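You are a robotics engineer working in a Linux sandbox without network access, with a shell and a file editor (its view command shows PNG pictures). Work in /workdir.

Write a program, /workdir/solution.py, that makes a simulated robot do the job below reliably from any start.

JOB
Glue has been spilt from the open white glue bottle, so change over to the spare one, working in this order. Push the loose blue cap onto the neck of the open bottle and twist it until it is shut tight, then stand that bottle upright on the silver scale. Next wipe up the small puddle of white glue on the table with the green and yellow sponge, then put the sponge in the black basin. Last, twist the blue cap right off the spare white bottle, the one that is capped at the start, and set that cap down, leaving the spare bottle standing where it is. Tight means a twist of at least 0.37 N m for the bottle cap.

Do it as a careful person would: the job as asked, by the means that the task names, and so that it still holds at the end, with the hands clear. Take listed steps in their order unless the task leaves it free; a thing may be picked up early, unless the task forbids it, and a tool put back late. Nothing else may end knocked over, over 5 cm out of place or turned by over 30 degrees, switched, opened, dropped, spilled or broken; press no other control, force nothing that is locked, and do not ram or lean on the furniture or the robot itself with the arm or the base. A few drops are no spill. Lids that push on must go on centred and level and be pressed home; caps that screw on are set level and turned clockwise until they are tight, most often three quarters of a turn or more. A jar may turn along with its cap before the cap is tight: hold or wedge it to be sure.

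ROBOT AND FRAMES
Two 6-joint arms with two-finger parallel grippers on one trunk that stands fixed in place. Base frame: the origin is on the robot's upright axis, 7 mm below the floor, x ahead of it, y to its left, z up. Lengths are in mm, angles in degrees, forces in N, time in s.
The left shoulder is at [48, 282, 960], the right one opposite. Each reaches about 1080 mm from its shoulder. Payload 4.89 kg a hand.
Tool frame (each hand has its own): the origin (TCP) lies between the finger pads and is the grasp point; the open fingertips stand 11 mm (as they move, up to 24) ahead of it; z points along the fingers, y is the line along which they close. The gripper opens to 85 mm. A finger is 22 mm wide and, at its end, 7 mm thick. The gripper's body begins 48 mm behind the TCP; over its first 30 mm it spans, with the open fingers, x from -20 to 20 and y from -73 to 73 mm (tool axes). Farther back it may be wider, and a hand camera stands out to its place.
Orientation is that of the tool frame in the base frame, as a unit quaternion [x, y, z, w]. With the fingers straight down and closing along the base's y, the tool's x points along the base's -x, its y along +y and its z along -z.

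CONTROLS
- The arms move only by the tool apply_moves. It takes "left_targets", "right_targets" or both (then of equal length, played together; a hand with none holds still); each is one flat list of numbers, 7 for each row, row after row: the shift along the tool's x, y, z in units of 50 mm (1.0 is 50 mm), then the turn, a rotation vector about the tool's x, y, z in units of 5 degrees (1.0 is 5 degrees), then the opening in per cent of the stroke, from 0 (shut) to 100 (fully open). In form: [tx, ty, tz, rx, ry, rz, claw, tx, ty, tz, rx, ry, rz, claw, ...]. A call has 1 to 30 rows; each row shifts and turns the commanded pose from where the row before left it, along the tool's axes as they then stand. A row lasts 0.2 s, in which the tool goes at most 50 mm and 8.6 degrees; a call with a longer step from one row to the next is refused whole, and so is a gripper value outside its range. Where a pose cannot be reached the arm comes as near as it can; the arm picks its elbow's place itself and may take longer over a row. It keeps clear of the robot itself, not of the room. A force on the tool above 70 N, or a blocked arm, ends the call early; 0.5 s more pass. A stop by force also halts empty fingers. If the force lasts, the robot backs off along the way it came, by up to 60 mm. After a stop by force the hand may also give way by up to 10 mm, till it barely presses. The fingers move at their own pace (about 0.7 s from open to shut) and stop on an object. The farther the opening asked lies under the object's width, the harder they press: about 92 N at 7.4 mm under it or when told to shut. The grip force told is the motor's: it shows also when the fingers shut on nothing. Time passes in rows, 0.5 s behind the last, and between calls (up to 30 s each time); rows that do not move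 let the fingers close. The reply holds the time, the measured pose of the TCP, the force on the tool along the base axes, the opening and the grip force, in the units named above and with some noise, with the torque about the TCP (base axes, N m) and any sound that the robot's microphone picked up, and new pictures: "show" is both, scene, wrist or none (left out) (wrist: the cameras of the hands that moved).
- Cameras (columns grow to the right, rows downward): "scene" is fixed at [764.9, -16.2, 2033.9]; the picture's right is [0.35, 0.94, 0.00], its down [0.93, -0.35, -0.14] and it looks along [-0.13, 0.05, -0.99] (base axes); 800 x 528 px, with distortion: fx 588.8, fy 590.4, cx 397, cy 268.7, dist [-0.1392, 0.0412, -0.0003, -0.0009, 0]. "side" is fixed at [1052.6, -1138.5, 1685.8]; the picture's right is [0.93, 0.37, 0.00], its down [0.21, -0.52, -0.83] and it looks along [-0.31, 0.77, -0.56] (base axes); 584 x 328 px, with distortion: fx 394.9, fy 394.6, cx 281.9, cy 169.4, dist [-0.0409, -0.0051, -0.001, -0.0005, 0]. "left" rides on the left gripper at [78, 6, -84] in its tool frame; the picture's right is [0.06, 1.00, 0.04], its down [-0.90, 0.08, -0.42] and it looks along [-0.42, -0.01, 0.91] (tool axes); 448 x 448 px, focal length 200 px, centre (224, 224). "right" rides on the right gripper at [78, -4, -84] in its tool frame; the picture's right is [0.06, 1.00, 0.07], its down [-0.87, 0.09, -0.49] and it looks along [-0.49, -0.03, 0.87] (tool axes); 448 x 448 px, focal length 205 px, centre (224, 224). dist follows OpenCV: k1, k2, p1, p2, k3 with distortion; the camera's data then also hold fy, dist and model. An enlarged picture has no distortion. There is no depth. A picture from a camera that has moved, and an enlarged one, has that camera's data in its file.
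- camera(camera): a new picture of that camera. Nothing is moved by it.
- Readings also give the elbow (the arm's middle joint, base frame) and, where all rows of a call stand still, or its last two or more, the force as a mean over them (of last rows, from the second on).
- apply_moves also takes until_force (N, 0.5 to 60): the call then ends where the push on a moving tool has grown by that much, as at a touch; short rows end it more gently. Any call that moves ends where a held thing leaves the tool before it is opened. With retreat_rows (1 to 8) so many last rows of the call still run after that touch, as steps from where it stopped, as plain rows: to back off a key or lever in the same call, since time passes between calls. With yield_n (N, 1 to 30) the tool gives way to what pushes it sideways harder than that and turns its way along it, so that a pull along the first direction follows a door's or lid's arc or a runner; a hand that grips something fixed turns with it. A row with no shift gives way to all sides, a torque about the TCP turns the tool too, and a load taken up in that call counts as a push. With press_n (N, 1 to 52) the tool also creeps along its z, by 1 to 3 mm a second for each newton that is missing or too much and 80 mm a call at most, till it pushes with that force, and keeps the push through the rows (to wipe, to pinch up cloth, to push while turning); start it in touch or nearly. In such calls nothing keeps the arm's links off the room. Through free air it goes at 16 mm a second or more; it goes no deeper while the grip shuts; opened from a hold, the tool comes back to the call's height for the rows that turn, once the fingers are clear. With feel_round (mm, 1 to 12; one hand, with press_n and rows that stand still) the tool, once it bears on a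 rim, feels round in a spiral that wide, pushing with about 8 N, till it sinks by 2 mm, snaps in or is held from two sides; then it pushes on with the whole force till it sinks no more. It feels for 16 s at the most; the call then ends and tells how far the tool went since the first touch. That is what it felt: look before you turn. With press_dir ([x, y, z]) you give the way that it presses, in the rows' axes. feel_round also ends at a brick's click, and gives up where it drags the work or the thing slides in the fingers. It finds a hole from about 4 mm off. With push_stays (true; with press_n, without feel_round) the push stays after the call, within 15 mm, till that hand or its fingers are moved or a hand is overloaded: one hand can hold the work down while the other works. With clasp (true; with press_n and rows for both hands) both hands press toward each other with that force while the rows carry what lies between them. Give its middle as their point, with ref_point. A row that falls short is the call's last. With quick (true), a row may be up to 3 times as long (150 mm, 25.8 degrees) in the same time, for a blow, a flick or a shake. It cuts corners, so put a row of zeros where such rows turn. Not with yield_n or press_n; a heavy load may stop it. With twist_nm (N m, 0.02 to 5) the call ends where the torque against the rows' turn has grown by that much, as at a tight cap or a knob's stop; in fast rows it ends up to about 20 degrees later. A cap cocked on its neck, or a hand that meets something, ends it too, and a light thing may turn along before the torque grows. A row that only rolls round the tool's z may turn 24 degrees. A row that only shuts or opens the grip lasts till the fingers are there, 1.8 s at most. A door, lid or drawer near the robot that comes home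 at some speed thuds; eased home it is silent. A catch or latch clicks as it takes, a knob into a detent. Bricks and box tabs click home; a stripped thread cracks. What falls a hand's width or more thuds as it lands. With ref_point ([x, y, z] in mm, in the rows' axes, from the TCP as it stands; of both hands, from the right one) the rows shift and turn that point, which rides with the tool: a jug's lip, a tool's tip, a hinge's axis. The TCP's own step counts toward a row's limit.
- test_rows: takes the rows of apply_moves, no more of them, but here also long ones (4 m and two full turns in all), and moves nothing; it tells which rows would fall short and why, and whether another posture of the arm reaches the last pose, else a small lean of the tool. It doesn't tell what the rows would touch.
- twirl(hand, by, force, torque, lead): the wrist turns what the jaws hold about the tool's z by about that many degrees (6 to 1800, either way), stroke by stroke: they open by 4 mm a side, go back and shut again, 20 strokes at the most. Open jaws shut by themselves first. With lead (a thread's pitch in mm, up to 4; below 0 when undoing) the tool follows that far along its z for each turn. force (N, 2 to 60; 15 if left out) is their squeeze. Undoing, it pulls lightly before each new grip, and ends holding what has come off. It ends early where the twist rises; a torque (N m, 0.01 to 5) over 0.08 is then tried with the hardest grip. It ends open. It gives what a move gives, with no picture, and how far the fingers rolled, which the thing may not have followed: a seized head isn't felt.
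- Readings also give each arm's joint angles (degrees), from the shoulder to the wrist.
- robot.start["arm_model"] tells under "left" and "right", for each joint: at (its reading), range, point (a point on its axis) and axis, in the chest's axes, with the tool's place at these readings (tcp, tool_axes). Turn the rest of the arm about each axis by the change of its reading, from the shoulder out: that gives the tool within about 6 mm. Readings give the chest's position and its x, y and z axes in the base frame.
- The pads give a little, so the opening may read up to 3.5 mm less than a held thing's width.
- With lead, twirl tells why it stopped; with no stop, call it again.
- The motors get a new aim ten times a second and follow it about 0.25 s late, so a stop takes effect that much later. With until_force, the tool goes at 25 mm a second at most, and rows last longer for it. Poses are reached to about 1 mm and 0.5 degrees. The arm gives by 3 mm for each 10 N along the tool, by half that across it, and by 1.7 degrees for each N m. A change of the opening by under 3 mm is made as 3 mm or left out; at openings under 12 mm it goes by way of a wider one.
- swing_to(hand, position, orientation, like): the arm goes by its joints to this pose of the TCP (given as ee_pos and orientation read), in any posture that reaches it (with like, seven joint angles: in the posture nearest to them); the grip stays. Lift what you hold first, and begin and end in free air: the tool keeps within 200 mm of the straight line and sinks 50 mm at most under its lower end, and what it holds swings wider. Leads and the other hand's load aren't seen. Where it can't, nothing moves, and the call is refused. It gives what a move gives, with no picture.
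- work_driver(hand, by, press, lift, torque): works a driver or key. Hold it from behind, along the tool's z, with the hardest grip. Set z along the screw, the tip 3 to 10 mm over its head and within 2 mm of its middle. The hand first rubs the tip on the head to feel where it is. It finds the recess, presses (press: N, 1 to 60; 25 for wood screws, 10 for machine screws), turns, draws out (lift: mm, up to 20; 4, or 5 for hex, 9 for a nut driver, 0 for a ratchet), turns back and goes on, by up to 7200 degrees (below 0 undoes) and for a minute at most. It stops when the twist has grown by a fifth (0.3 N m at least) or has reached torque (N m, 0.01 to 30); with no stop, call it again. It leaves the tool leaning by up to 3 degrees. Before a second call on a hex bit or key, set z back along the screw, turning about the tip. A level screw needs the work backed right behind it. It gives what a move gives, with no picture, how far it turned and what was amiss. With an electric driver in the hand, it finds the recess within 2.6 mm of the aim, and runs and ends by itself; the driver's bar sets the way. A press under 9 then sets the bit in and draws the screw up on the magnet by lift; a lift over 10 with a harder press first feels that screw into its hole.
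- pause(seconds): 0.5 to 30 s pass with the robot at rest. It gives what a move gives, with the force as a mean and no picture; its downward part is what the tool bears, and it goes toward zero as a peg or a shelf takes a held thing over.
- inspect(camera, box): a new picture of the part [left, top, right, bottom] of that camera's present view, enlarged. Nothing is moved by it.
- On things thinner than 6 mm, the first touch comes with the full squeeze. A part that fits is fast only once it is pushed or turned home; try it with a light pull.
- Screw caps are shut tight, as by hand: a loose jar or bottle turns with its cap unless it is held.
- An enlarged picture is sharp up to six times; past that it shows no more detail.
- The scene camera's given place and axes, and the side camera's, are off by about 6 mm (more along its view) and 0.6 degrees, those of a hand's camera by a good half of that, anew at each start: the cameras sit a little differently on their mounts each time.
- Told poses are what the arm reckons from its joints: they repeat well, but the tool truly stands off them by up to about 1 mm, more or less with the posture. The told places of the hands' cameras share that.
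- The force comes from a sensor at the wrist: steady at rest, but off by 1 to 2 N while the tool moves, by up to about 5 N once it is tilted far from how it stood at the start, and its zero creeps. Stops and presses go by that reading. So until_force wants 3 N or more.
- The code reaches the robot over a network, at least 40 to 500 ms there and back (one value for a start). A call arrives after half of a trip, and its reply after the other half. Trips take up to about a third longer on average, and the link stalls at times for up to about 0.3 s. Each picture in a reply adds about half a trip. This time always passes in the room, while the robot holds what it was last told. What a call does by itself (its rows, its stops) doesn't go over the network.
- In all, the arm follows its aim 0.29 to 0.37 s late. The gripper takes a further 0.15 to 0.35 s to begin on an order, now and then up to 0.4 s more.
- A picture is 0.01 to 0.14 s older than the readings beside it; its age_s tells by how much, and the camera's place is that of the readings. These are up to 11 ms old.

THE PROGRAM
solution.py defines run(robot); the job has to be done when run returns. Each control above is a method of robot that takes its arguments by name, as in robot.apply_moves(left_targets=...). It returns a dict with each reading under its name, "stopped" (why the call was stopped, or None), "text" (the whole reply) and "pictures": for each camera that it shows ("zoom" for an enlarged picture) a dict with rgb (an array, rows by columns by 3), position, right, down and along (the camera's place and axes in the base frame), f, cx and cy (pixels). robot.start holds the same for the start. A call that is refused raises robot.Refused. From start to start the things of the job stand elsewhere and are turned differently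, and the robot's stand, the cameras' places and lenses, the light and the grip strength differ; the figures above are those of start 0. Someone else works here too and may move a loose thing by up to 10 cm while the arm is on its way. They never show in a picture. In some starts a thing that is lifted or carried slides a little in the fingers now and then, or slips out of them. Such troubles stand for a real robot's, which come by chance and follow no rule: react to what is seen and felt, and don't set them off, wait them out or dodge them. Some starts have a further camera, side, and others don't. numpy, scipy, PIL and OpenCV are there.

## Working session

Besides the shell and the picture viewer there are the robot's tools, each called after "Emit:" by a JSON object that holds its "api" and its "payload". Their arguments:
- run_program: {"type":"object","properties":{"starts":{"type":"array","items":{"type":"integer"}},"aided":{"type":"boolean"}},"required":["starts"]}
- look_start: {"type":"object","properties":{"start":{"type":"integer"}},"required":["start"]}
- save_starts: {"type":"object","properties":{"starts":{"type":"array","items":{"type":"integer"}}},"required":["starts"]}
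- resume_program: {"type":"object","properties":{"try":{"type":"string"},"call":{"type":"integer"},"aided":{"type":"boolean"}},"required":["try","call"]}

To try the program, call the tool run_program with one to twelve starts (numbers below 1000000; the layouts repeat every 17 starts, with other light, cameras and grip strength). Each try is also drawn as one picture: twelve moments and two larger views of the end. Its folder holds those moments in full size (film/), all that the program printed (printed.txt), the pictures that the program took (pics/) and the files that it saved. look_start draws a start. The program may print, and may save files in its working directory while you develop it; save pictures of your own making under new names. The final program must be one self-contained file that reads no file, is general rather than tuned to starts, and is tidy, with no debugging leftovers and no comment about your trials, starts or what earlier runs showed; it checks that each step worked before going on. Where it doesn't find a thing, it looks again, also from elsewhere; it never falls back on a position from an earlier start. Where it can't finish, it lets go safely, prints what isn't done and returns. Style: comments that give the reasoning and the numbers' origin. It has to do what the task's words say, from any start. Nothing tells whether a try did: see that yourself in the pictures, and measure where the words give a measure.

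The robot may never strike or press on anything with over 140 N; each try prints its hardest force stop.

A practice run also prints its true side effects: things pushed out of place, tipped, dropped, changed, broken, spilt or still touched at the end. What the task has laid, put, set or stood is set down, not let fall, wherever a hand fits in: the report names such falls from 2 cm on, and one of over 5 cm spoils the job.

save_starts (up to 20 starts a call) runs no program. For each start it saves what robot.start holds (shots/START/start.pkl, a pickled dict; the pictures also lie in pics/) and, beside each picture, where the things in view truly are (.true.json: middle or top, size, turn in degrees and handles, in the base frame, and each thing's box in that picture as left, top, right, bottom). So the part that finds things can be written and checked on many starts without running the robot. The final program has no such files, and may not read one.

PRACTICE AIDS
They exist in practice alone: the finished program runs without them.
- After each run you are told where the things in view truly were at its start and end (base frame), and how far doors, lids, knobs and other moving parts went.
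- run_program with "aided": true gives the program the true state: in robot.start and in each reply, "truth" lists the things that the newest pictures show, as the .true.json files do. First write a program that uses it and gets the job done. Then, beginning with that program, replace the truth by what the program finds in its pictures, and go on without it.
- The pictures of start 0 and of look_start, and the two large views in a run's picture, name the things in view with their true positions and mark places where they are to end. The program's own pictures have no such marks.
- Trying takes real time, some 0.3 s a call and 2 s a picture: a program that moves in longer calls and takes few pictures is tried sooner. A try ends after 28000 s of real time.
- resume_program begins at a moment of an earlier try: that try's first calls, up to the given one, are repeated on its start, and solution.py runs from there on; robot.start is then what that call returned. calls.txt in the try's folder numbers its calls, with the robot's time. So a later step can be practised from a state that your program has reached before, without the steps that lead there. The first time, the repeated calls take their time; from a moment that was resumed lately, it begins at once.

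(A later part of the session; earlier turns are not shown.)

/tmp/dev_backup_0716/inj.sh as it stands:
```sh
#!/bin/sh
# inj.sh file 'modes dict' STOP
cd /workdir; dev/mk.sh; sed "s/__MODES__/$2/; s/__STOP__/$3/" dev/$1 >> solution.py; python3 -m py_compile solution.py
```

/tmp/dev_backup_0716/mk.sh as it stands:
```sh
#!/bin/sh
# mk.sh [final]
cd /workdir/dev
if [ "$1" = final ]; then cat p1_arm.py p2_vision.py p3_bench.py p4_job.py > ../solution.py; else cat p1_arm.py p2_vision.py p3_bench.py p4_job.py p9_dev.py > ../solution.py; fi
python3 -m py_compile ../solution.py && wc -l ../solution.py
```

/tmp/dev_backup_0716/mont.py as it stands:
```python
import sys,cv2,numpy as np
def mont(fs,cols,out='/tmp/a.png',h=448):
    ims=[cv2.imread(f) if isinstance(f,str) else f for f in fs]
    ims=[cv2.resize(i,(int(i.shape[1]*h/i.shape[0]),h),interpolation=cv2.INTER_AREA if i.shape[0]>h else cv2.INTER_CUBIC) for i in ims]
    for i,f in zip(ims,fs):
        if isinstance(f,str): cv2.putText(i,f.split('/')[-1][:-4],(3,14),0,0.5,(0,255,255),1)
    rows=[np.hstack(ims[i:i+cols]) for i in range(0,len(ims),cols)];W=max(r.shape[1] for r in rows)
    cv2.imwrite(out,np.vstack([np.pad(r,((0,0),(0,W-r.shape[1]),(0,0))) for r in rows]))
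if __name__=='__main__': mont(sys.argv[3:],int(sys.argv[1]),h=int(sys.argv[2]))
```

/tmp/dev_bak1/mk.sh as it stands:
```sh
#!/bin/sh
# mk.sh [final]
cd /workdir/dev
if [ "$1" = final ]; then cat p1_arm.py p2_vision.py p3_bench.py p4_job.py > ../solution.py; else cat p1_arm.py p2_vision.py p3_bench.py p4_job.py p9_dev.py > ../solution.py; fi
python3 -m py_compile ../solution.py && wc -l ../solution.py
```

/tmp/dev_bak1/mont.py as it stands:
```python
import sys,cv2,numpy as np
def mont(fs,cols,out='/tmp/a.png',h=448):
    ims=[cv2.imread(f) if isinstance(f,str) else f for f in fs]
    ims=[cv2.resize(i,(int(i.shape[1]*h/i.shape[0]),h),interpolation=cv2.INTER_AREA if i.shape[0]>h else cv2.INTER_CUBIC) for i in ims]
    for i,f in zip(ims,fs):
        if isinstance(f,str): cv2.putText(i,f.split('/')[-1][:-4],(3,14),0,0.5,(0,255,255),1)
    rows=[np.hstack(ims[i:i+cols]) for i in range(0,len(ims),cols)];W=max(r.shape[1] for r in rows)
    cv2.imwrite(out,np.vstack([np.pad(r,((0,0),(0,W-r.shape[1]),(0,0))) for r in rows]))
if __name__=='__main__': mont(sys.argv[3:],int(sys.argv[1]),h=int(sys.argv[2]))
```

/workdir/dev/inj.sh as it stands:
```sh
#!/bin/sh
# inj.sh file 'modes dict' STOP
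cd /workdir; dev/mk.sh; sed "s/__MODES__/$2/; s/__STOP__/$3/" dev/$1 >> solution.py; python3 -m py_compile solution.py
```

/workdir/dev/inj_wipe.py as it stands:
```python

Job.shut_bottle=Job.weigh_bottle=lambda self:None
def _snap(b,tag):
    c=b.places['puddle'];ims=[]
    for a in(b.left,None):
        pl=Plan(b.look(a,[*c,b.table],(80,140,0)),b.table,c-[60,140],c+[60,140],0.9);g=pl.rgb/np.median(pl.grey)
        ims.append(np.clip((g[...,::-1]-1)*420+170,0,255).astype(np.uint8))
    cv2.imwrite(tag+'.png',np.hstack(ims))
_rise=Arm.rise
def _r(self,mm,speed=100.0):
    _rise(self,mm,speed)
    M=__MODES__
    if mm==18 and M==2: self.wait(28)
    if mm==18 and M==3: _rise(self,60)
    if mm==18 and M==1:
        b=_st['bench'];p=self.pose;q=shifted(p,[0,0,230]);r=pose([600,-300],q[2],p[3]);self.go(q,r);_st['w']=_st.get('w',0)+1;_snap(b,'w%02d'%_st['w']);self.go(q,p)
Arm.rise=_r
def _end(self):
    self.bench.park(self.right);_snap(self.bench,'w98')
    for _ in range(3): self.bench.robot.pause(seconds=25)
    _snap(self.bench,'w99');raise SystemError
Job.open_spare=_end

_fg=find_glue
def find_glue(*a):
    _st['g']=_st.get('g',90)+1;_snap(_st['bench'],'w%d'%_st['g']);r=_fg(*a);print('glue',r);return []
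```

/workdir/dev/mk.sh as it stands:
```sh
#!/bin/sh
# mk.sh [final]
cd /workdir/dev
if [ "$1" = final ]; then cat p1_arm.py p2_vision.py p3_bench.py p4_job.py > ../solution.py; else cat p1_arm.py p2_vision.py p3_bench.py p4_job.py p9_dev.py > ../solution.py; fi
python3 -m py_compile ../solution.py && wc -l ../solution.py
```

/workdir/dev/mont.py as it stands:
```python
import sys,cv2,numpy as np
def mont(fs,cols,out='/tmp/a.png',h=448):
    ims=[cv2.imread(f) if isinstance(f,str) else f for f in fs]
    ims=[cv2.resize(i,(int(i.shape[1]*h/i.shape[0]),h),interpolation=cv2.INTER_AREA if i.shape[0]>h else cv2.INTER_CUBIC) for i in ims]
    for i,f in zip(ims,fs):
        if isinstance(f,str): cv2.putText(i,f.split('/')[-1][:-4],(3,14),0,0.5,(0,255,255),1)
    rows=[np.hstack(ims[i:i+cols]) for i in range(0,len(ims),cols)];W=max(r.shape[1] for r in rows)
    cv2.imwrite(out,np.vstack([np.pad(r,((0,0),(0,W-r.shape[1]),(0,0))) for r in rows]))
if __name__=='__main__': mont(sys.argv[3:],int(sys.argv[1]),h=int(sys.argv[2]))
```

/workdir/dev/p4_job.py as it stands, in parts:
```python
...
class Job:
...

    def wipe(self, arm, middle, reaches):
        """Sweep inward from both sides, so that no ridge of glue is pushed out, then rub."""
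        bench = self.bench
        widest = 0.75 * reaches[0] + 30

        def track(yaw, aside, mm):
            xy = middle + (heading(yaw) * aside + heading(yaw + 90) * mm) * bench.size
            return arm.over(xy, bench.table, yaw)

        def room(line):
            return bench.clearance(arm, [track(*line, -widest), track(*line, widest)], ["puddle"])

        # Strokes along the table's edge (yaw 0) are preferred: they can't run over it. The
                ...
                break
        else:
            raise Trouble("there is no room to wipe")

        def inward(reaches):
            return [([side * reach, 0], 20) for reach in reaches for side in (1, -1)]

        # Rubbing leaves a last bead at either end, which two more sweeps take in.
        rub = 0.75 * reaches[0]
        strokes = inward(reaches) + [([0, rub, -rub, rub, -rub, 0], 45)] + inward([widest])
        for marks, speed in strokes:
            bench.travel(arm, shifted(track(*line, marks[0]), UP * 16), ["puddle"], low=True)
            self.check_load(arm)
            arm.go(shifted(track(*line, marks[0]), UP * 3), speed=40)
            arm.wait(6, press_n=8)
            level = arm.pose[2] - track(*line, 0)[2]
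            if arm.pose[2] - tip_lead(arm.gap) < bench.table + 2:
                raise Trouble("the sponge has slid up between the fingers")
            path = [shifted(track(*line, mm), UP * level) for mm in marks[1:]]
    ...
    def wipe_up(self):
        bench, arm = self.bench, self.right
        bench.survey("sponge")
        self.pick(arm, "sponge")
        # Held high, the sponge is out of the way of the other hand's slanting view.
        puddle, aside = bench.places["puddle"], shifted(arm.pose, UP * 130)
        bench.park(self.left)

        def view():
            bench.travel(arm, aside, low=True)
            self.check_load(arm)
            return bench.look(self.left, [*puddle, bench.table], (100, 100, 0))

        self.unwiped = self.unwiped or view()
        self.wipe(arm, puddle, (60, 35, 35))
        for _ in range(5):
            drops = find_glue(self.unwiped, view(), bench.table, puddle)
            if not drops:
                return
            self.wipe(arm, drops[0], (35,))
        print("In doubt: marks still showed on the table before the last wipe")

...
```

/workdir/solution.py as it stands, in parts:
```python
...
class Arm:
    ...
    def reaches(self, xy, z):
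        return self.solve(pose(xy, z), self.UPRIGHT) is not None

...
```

View /tmp/a.png

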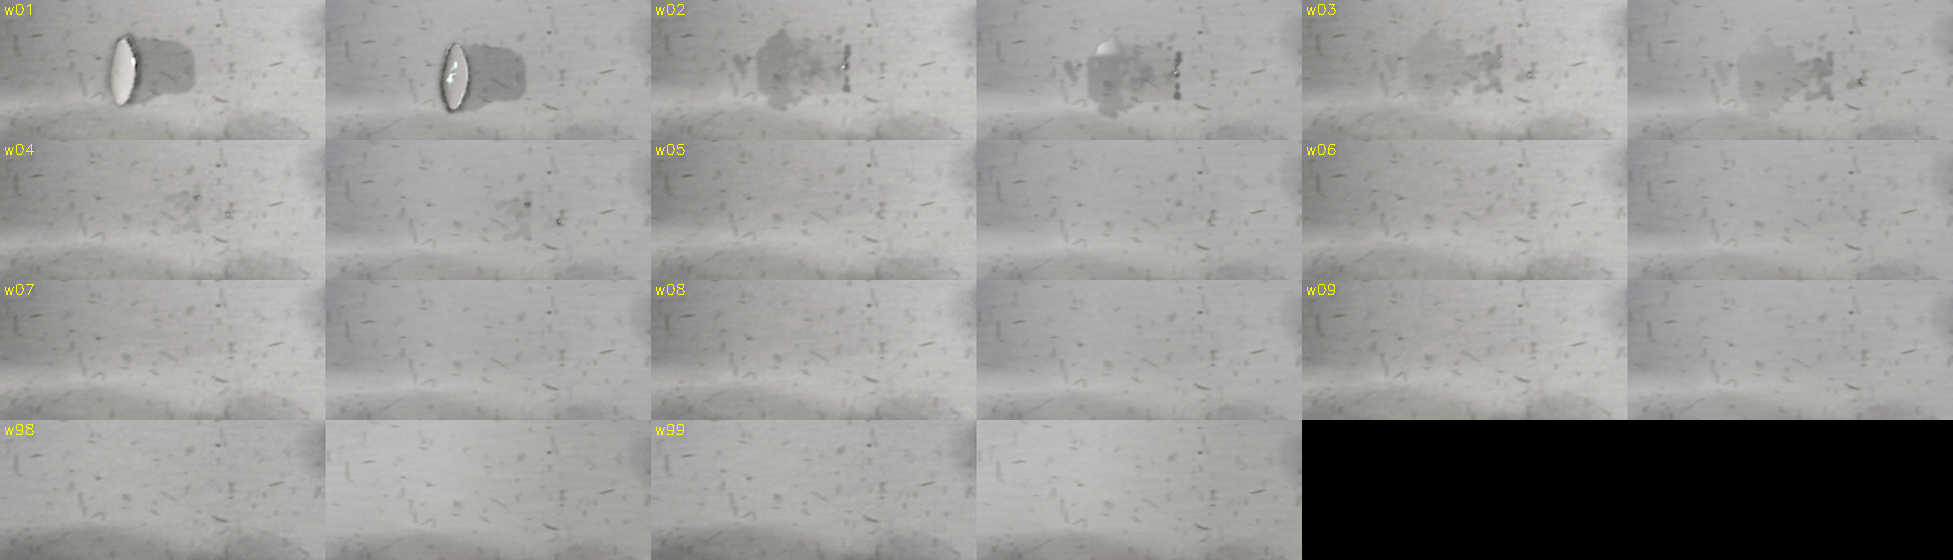

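```bash
cd /workdir && python3 - <<'E'
s=open('dev/inj_wipe.py').read()
s=s.replace("    if mm==18 and M==1:\n","    if mm==18: _st['k']=_st.get('k',0)+1\n    if mm==18 and (M==1 or M>=4 and _st['k']>=M):\n")
s=s.replace("    for _ in range(3): self.bench.robot.pause(seconds=25)\n    _snap(self.bench,'w99');raise","    raise")
open('dev/inj_wipe.py','w').write(s)
E
dev/inj.sh inj_wipe.py 6 True
```

```text
1761 ../solution.py
```

Emit:
{"api": "run_program", "payload": {"starts": [119,122]}}

```text
start 119: the program ran to its end; ended at 254 s after 142 calls; force stops 0; side effects: none; picture: runs/037_start119/film.png
truly, at the start (base frame, mm): glue bottle middle [795.0, 79.0, 918.0], turned 118.0 degrees; kitchen scale pan top [757.0, 370.0, 842.0], turned -83.0 degrees; sponge middle [667.0, -118.0, 839.0]; black basin top [729.0, -420.0, 826.0], turned -79.0 degrees; glue bottle middle [800.0, -118.0, 918.0], turned 16.0 degrees; bottle cap middle [800.0, -118.0, 1008.0], turned 16.0 degrees; bottle cap middle [643.0, 183.0, 831.0], turned -142.0 degrees; kitchen scale tare button middle [654.0, 298.0, 843.0], slid to -0.0 (shut 0.0, open 2.0); basin middle [729.0, -420.0, 892.0], turned -79.0 degrees; crumpled tissue middle [680.0, -497.0, 839.0], turned -79.0 degrees
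truly, at the end (base frame, mm): glue bottle middle [795.0, 79.0, 918.0], turned 118.0 degrees; kitchen scale pan top [757.0, 370.0, 842.0], turned -83.0 degrees; sponge middle [737.0, -408.0, 844.0]; black basin top [729.0, -420.0, 826.0], turned -79.0 degrees; glue bottle middle [800.0, -118.0, 918.0], turned 16.0 degrees; bottle cap middle [800.0, -118.0, 1008.0], turned 16.0 degrees; kitchen scale tare button middle [654.0, 298.0, 843.0], slid to -0.0 (shut 0.0, open 2.0); bottle cap middle [643.0, 183.0, 831.0], turned -142.0 degrees; basin middle [729.0, -420.0, 892.0], turned -79.0 degrees
truly, parts that move: kitchen scale tare button slides from 0 (shut) to 2 (open) mm: -0 at the start, -0 to -0 on the way, -0 at the end; tuck flap turns from 0 (shut) to 90 (open) degrees: 0 at the start, 0 to 0 on the way, 0 at the end; tuck flap turns from 0 (shut) to 90 (open) degrees: 0 at the start, 0 to 0 on the way, 0 at the end; tuck flap turns from 0 (shut) to 90 (open) degrees: 0 at the start, 0 to 0 on the way, 0 at the end; lid panel turns from 0 (shut) to -90 (open) degrees: 0.2 at the start, 0.2 to 0.2 on the way, 0.2 at the end; outer dust flap turns from 0 (shut) to 90 (open) degrees: 0 at the start, 0 to 0 on the way, -0 at the end; lid panel turns from 0 (shut) to -90 (open) degrees: 0.2 at the start, 0.2 to 0.2 on the way, 0.2 at the end; lid panel turns from 0 (shut) to -90 (open) degrees: 0.1 at the start, 0.1 to 0.1 on the way, 0.1 at the end
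Done: find the things
Done: cap the open bottle
Done: stand it on the scale
glue []
Done: wipe up the glue
Done: put the sponge in the basin
t 252.7 calls 142 cpu 7

start 122: the program ran to its end; ended at 251 s after 142 calls; force stops 0; side effects: none; picture: runs/037_start122/film.png
truly, at the start (base frame, mm): glue bottle middle [699.0, 129.0, 803.0], turned -131.0 degrees; kitchen scale pan top [695.0, 283.0, 736.0], turned -89.0 degrees; sponge middle [708.0, -15.0, 735.0]; black basin top [606.0, -379.0, 723.0], turned -93.0 degrees; glue bottle middle [660.0, -154.0, 803.0], turned 88.0 degrees; bottle cap middle [660.0, -154.0, 882.0], turned 88.0 degrees; kitchen scale middle [678.0, 282.0, 728.0], turned -89.0 degrees; kitchen scale tare button middle [599.0, 228.0, 737.0], slid to -0.0 (shut 0.0, open 2.0); bottle cap middle [604.0, 151.0, 727.0], turned -51.0 degrees; outer dust flap middle [825.0, 241.0, 721.0], turned to 0.0 degrees (shut 0.0, open 90.0); outer bottom flap middle [727.0, 515.0, 816.0], turned to 0.0 degrees (shut 0.0, open 90.0); outer side panel middle [668.0, 534.0, 816.0], turned to 180.0 degrees (shut 180.0, open 90.0); outer side panel middle [874.0, 195.0, 721.0], turned to 180.0 degrees (shut 180.0, open 90.0); outer dust flap middle [602.0, 551.0, 816.0], turned to 0.0 degrees (shut 0.0, open 90.0); tuck flap middle [875.0, 405.0, 720.0], turned to 0.0 degrees (shut 0.0, open 90.0); outer bottom flap middle [916.0, 148.0, 721.0], turned to 0.0 degrees (shut 0.0, open 90.0)
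truly, at the end (base frame, mm): glue bottle middle [699.0, 129.0, 803.0], turned -131.0 degrees; kitchen scale pan top [695.0, 283.0, 736.0], turned -89.0 degrees; sponge middle [614.0, -368.0, 738.0]; black basin top [606.0, -379.0, 723.0], turned -93.0 degrees; glue bottle middle [660.0, -154.0, 803.0], turned 88.0 degrees; bottle cap middle [660.0, -154.0, 882.0], turned 88.0 degrees
truly, parts that move: kitchen scale tare button slides from 0 (shut) to 2 (open) mm: -0 at the start, -0 to -0 on the way, -0 at the end; outer dust flap turns from 0 (shut) to 90 (open) degrees: 0 at the start, 0 to 0 on the way, 0 at the end; outer bottom flap turns from 0 (shut) to 90 (open) degrees: 0 at the start, 0 to 0 on the way, 0 at the end; outer side panel turns from 180 (shut) to 90 (open) degrees: 180 at the start, 180 to 180 on the way, 180 at the end; outer side panel turns from 180 (shut) to 90 (open) degrees: 180 at the start, 180 to 180 on the way, 180 at the end; outer dust flap turns from 0 (shut) to 90 (open) degrees: 0 at the start, 0 to 0 on the way, 0 at the end; tuck flap turns from 0 (shut) to 90 (open) degrees: 0 at the start, 0 to 0 on the way, 0 at the end; outer bottom flap turns from 0 (shut) to 90 (open) degrees: 0 at the start, 0 to 0 on the way, 0 at the end
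Done: find the things
Done: cap the open bottle
Done: stand it on the scale
glue []
Done: wipe up the glue
Done: put the sponge in the basin
t 249.5 calls 142 cpu 7
```

```bash
cd /workdir && dev/mk.sh final; python3 dev/mont.py 3 140 runs/037_*/w*.png
```

```text
1698 ../solution.py
```

View /tmp/a.png

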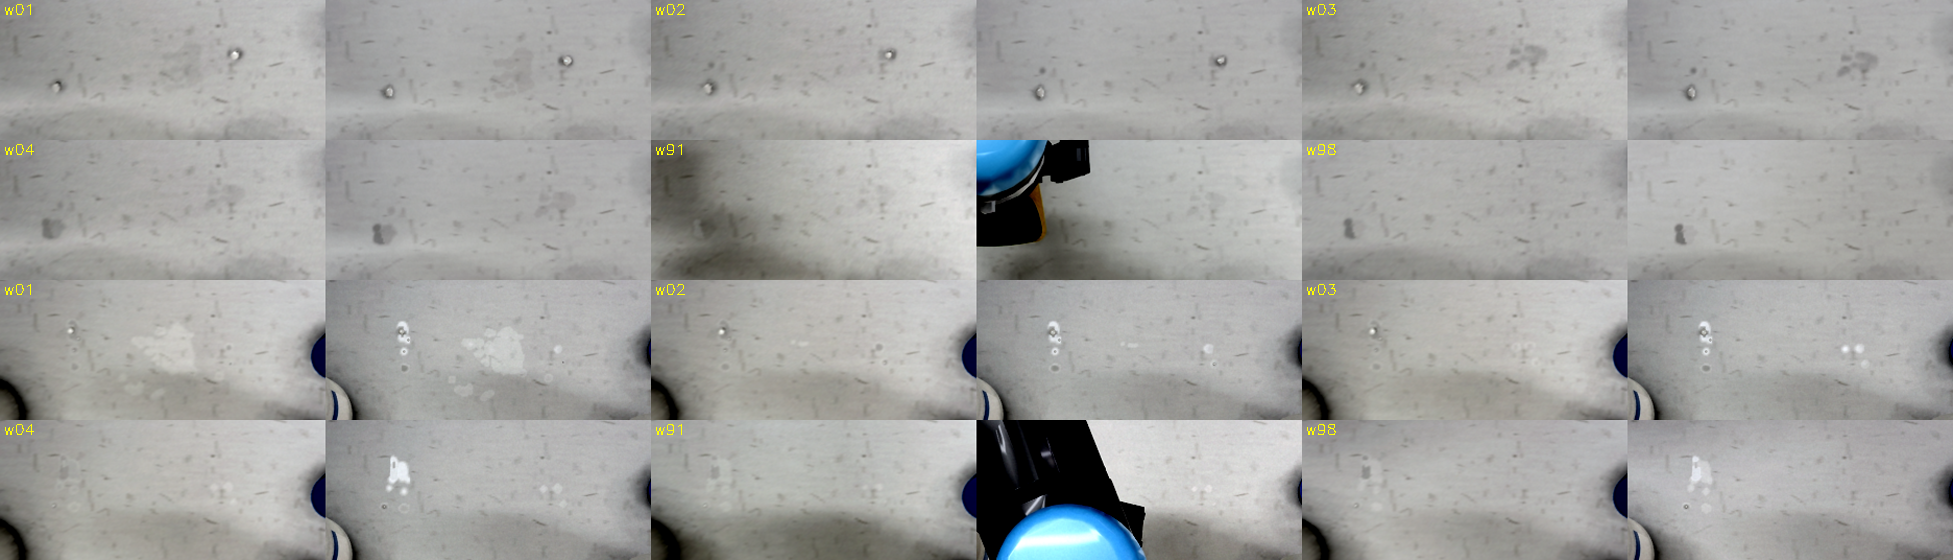

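```bash
cd /workdir && python3 - <<'E'
s=open('dev/p4_job.py').read()
def rep(a,b):
    global s
    assert s.count(a)==1,(a,s.count(a))
    s=s.replace(a,b)
rep('''    def wipe(self, arm, middle, reaches):
        """Sweep inward from both sides, so that no ridge of glue is pushed out, then rub."""
        bench = self.bench
        widest = 0.75 * reaches[0] + 30
''','''    def wipe(self, arm, middle, landings):
        """Sweep inward from each landing, so that no ridge of glue is pushed out, then rub."""
        bench = self.bench
        rub = 0.75 * landings[0]
        widest = rub + 30  # half the sponge's width farther out
''')
rep('''        def inward(reaches):
            return [([side * reach, 0], 20) for reach in reaches for side in (1, -1)]
''','''        def inward(*marks):
            return [([mm, 0], 20) for mm in marks]
''')
rep('''        rub = 0.75 * reaches[0]
        strokes = inward(reaches) + [([0, rub, -rub, rub, -rub, 0], 45)] + inward([widest])
''','''        strokes = inward(*landings) + [([0, rub, -rub, rub, -rub, 0], 45)] + inward(widest, -widest)
''')
rep('''        self.wipe(arm, puddle, (60, 35, 35))
''','''        # The dry sponge lands beside the puddle. While its edges carry glue it may drip, so it
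        # then lands close in, where the wide sweeps that follow pass right over any drop.
        self.wipe(arm, puddle, (60, -35, 35, -35, 75, -75))
''')
rep("self.wipe(arm, drops[0], (35,))","self.wipe(arm, drops[0], (35, -35))")
open('dev/p4_job.py','w').write(s)
E
dev/inj.sh inj_wipe.py 0 True
```

```text
1763 ../solution.py
```

Emit:
{"api": "run_program", "payload": {"starts": [114,119,121,122]}}

```text
start 114: the program ran to its end; ended at 220 s after 126 calls; force stops 0; side effects: none; picture: runs/038_start114/film.png
truly, at the start (base frame, mm): glue bottle middle [753.0, 113.0, 863.0], turned 125.0 degrees; kitchen scale pan top [770.0, 340.0, 790.0], turned -91.0 degrees; sponge middle [699.0, -178.0, 789.0]; black basin top [701.0, -429.0, 775.0], turned -107.0 degrees; glue bottle middle [809.0, -153.0, 863.0], turned -82.0 degrees; bottle cap middle [809.0, -153.0, 950.0], turned -82.0 degrees; basin middle [701.0, -429.0, 839.0], turned -107.0 degrees; bottle cap middle [654.0, 161.0, 780.0], turned -94.0 degrees
truly, at the end (base frame, mm): glue bottle middle [753.0, 113.0, 863.0], turned 125.0 degrees; kitchen scale pan top [770.0, 340.0, 790.0], turned -91.0 degrees; sponge middle [717.0, -425.0, 793.0]; black basin top [701.0, -429.0, 775.0], turned -107.0 degrees; glue bottle middle [809.0, -153.0, 863.0], turned -82.0 degrees; bottle cap middle [809.0, -153.0, 950.0], turned -82.0 degrees
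truly, parts that move: kitchen scale tare button slides from 0 (shut) to 2 (open) mm: -0 at the start, -0 to -0 on the way, -0 at the end; tuck flap turns from 0 (shut) to 90 (open) degrees: 0 at the start, 0 to 0 on the way, 0 at the end; tuck flap turns from 0 (shut) to 90 (open) degrees: 0 at the start, 0 to 0 on the way, 0 at the end; tuck flap turns from 0 (shut) to 90 (open) degrees: 0 at the start, 0 to 0 on the way, 0 at the end; lid panel turns from 0 (shut) to -90 (open) degrees: 0 at the start, 0 to 0 on the way, 0 at the end; lid panel turns from 0 (shut) to -90 (open) degrees: 0.2 at the start, 0.2 to 0.2 on the way, 0.2 at the end; lid panel turns from 0 (shut) to -90 (open) degrees: 0.1 at the start, 0.1 to 0.1 on the way, 0.1 at the end; lid panel turns from 0 (shut) to -90 (open) degrees: 0.1 at the start, 0.1 to 0.1 on the way, 0.1 at the end
Done: find the things
Done: cap the open bottle
Done: stand it on the scale
glue []
Done: wipe up the glue
Done: put the sponge in the basin
t 218.8 calls 126 cpu 6

start 119: the program ran to its end; ended at 225 s after 126 calls; force stops 0; side effects: none; picture: runs/038_start119/film.png
truly, at the start (base frame, mm): glue bottle middle [795.0, 79.0, 918.0], turned 118.0 degrees; kitchen scale pan top [757.0, 370.0, 842.0], turned -83.0 degrees; sponge middle [667.0, -118.0, 839.0]; black basin top [729.0, -420.0, 826.0], turned -79.0 degrees; glue bottle middle [800.0, -118.0, 918.0], turned 16.0 degrees; bottle cap middle [800.0, -118.0, 1008.0], turned 16.0 degrees; bottle cap middle [643.0, 183.0, 831.0], turned -142.0 degrees; kitchen scale tare button middle [654.0, 298.0, 843.0], slid to -0.0 (shut 0.0, open 2.0); basin middle [729.0, -420.0, 892.0], turned -79.0 degrees; crumpled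 tissue middle [680.0, -497.0, 839.0], turned -79.0 degrees
truly, at the end (base frame, mm): glue bottle middle [795.0, 79.0, 918.0], turned 118.0 degrees; kitchen scale pan top [757.0, 370.0, 842.0], turned -83.0 degrees; sponge middle [736.0, -409.0, 844.0]; black basin top [729.0, -420.0, 826.0], turned -79.0 degrees; glue bottle middle [800.0, -118.0, 918.0], turned 16.0 degrees; bottle cap middle [800.0, -118.0, 1008.0], turned 16.0 degrees; kitchen scale tare button middle [654.0, 298.0, 843.0], slid to -0.0 (shut 0.0, open 2.0); bottle cap middle [643.0, 183.0, 831.0], turned -142.0 degrees; basin middle [729.0, -420.0, 892.0], turned -79.0 degrees
truly, parts that move: kitchen scale tare button slides from 0 (shut) to 2 (open) mm: -0 at the start, -0 to -0 on the way, -0 at the end; tuck flap turns from 0 (shut) to 90 (open) degrees: 0 at the start, 0 to 0 on the way, 0 at the end; tuck flap turns from 0 (shut) to 90 (open) degrees: 0 at the start, 0 to 0 on the way, 0 at the end; tuck flap turns from 0 (shut) to 90 (open) degrees: 0 at the start, 0 to 0 on the way, 0 at the end; lid panel turns from 0 (shut) to -90 (open) degrees: 0.2 at the start, 0.2 to 0.2 on the way, 0.2 at the end; outer dust flap turns from 0 (shut) to 90 (open) degrees: 0 at the start, 0 to 0 on the way, -0 at the end; lid panel turns from 0 (shut) to -90 (open) degrees: 0.2 at the start, 0.2 to 0.2 on the way, 0.2 at the end; lid panel turns from 0 (shut) to -90 (open) degrees: 0.1 at the start, 0.1 to 0.1 on the way, 0.1 at the end
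Done: find the things
Done: cap the open bottle
Done: stand it on the scale
glue []
Done: wipe up the glue
Done: put the sponge in the basin
t 223.1 calls 126 cpu 6

start 121: the program ran to its end; ended at 227 s after 126 calls; force stops 0; side effects: none; picture: runs/038_start121/film.png
truly, at the start (base frame, mm): glue bottle middle [690.0, 164.0, 801.0], turned 87.0 degrees; kitchen scale pan top [740.0, 312.0, 735.0], turned -101.0 degrees; sponge middle [578.0, -70.0, 733.0]; black basin top [642.0, -331.0, 721.0], turned -94.0 degrees; glue bottle middle [709.0, -101.0, 801.0], turned 80.0 degrees; bottle cap middle [709.0, -101.0, 880.0], turned 80.0 degrees; basin middle [642.0, -331.0, 778.0], turned -94.0 degrees; kitchen scale tare button middle [635.0, 279.0, 735.0], slid to -0.0 (shut 0.0, open 2.0); crumpled tissue middle [584.0, -385.0, 732.0], turned -94.0 degrees; bottle cap middle [611.0, 209.0, 725.0], turned -95.0 degrees; kitchen scale middle [724.0, 315.0, 726.0], turned -101.0 degrees; tuck flap middle [814.0, -12.0, 729.0], turned to 0.0 degrees (shut 0.0, open 90.0); tuck flap middle [811.0, -9.0, 728.0], turned to 0.0 degrees (shut 0.0, open 90.0); outer dust flap middle [879.0, -253.0, 728.0], turned to -0.0 degrees (shut 0.0, open 90.0); glue tub middle [843.0, -370.0, 750.0], turned -91.0 degrees; outer dust flap middle [885.0, -255.0, 729.0], turned to -0.0 degrees (shut 0.0, open 90.0)
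truly, at the end (base frame, mm): glue bottle middle [690.0, 164.0, 801.0], turned 87.0 degrees; kitchen scale pan top [740.0, 312.0, 735.0], turned -101.0 degrees; sponge middle [656.0, -332.0, 736.0]; black basin top [642.0, -331.0, 721.0], turned -94.0 degrees; glue bottle middle [709.0, -101.0, 801.0], turned 80.0 degrees
truly, parts that move: kitchen scale tare button slides from 0 (shut) to 2 (open) mm: -0 at the start, -0 to -0 on the way, -0 at the end; tuck flap turns from 0 (shut) to 90 (open) degrees: 0 at the start, 0 to 0 on the way, 0 at the end; tuck flap turns from 0 (shut) to 90 (open) degrees: 0 at the start, 0 to 0 on the way, 0 at the end; outer dust flap turns from 0 (shut) to 90 (open) degrees: -0 at the start, -0 to -0 on the way, -0 at the end; outer dust flap turns from 0 (shut) to 90 (open) degrees: -0 at the start, -0 to -0 on the way, -0 at the end; outer dust flap turns from 0 (shut) to 90 (open) degrees: 0 at the start, 0 to 0 on the way, -0 at the end; tuck flap turns from 0 (shut) to 90 (open) degrees: 0.1 at the start, 0.1 to 0.1 on the way, 0.1 at the end; lid panel turns from 0 (shut) to -90 (open) degrees: 0.2 at the start, 0.2 to 0.2 on the way, 0.2 at the end
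Done: find the things
Done: cap the open bottle
Done: stand it on the scale
glue [array([615.3,  65.5])]
Done: wipe up the glue
Done: put the sponge in the basin
t 225.1 calls 126 cpu 6

start 122: the program ran to its end; ended at 223 s after 126 calls; force stops 0; side effects: none; picture: runs/038_start122/film.png
truly, at the start (base frame, mm): glue bottle middle [699.0, 129.0, 803.0], turned -131.0 degrees; kitchen scale pan top [695.0, 283.0, 736.0], turned -89.0 degrees; sponge middle [708.0, -15.0, 735.0]; black basin top [606.0, -379.0, 723.0], turned -93.0 degrees; glue bottle middle [660.0, -154.0, 803.0], turned 88.0 degrees; bottle cap middle [660.0, -154.0, 882.0], turned 88.0 degrees; kitchen scale middle [678.0, 282.0, 728.0], turned -89.0 degrees; kitchen scale tare button middle [599.0, 228.0, 737.0], slid to -0.0 (shut 0.0, open 2.0); bottle cap middle [604.0, 151.0, 727.0], turned -51.0 degrees; outer dust flap middle [825.0, 241.0, 721.0], turned to 0.0 degrees (shut 0.0, open 90.0); outer bottom flap middle [727.0, 515.0, 816.0], turned to 0.0 degrees (shut 0.0, open 90.0); outer side panel middle [668.0, 534.0, 816.0], turned to 180.0 degrees (shut 180.0, open 90.0); outer side panel middle [874.0, 195.0, 721.0], turned to 180.0 degrees (shut 180.0, open 90.0); outer dust flap middle [602.0, 551.0, 816.0], turned to 0.0 degrees (shut 0.0, open 90.0); tuck flap middle [875.0, 405.0, 720.0], turned to 0.0 degrees (shut 0.0, open 90.0); outer bottom flap middle [916.0, 148.0, 721.0], turned to 0.0 degrees (shut 0.0, open 90.0)
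truly, at the end (base frame, mm): glue bottle middle [699.0, 129.0, 803.0], turned -131.0 degrees; kitchen scale pan top [695.0, 283.0, 736.0], turned -89.0 degrees; sponge middle [613.0, -368.0, 738.0]; black basin top [606.0, -379.0, 723.0], turned -93.0 degrees; glue bottle middle [660.0, -154.0, 803.0], turned 88.0 degrees; bottle cap middle [660.0, -154.0, 882.0], turned 88.0 degrees
truly, parts that move: kitchen scale tare button slides from 0 (shut) to 2 (open) mm: -0 at the start, -0 to -0 on the way, -0 at the end; outer dust flap turns from 0 (shut) to 90 (open) degrees: 0 at the start, 0 to 0 on the way, 0 at the end; outer bottom flap turns from 0 (shut) to 90 (open) degrees: 0 at the start, 0 to 0 on the way, 0 at the end; outer side panel turns from 180 (shut) to 90 (open) degrees: 180 at the start, 180 to 180 on the way, 180 at the end; outer side panel turns from 180 (shut) to 90 (open) degrees: 180 at the start, 180 to 180 on the way, 180 at the end; outer dust flap turns from 0 (shut) to 90 (open) degrees: 0 at the start, 0 to 0 on the way, 0 at the end; tuck flap turns from 0 (shut) to 90 (open) degrees: 0 at the start, 0 to 0 on the way, 0 at the end; outer bottom flap turns from 0 (shut) to 90 (open) degrees: 0 at the start, 0 to 0 on the way, 0 at the end
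Done: find the things
Done: cap the open bottle
Done: stand it on the scale
glue []
Done: wipe up the glue
Done: put the sponge in the basin
t 222.0 calls 126 cpu 6
```

```bash
cd /workdir && dev/mk.sh final; python3 dev/mont.py 2 170 runs/038_*/w*.png
```

```text
1700 ../solution.py
```

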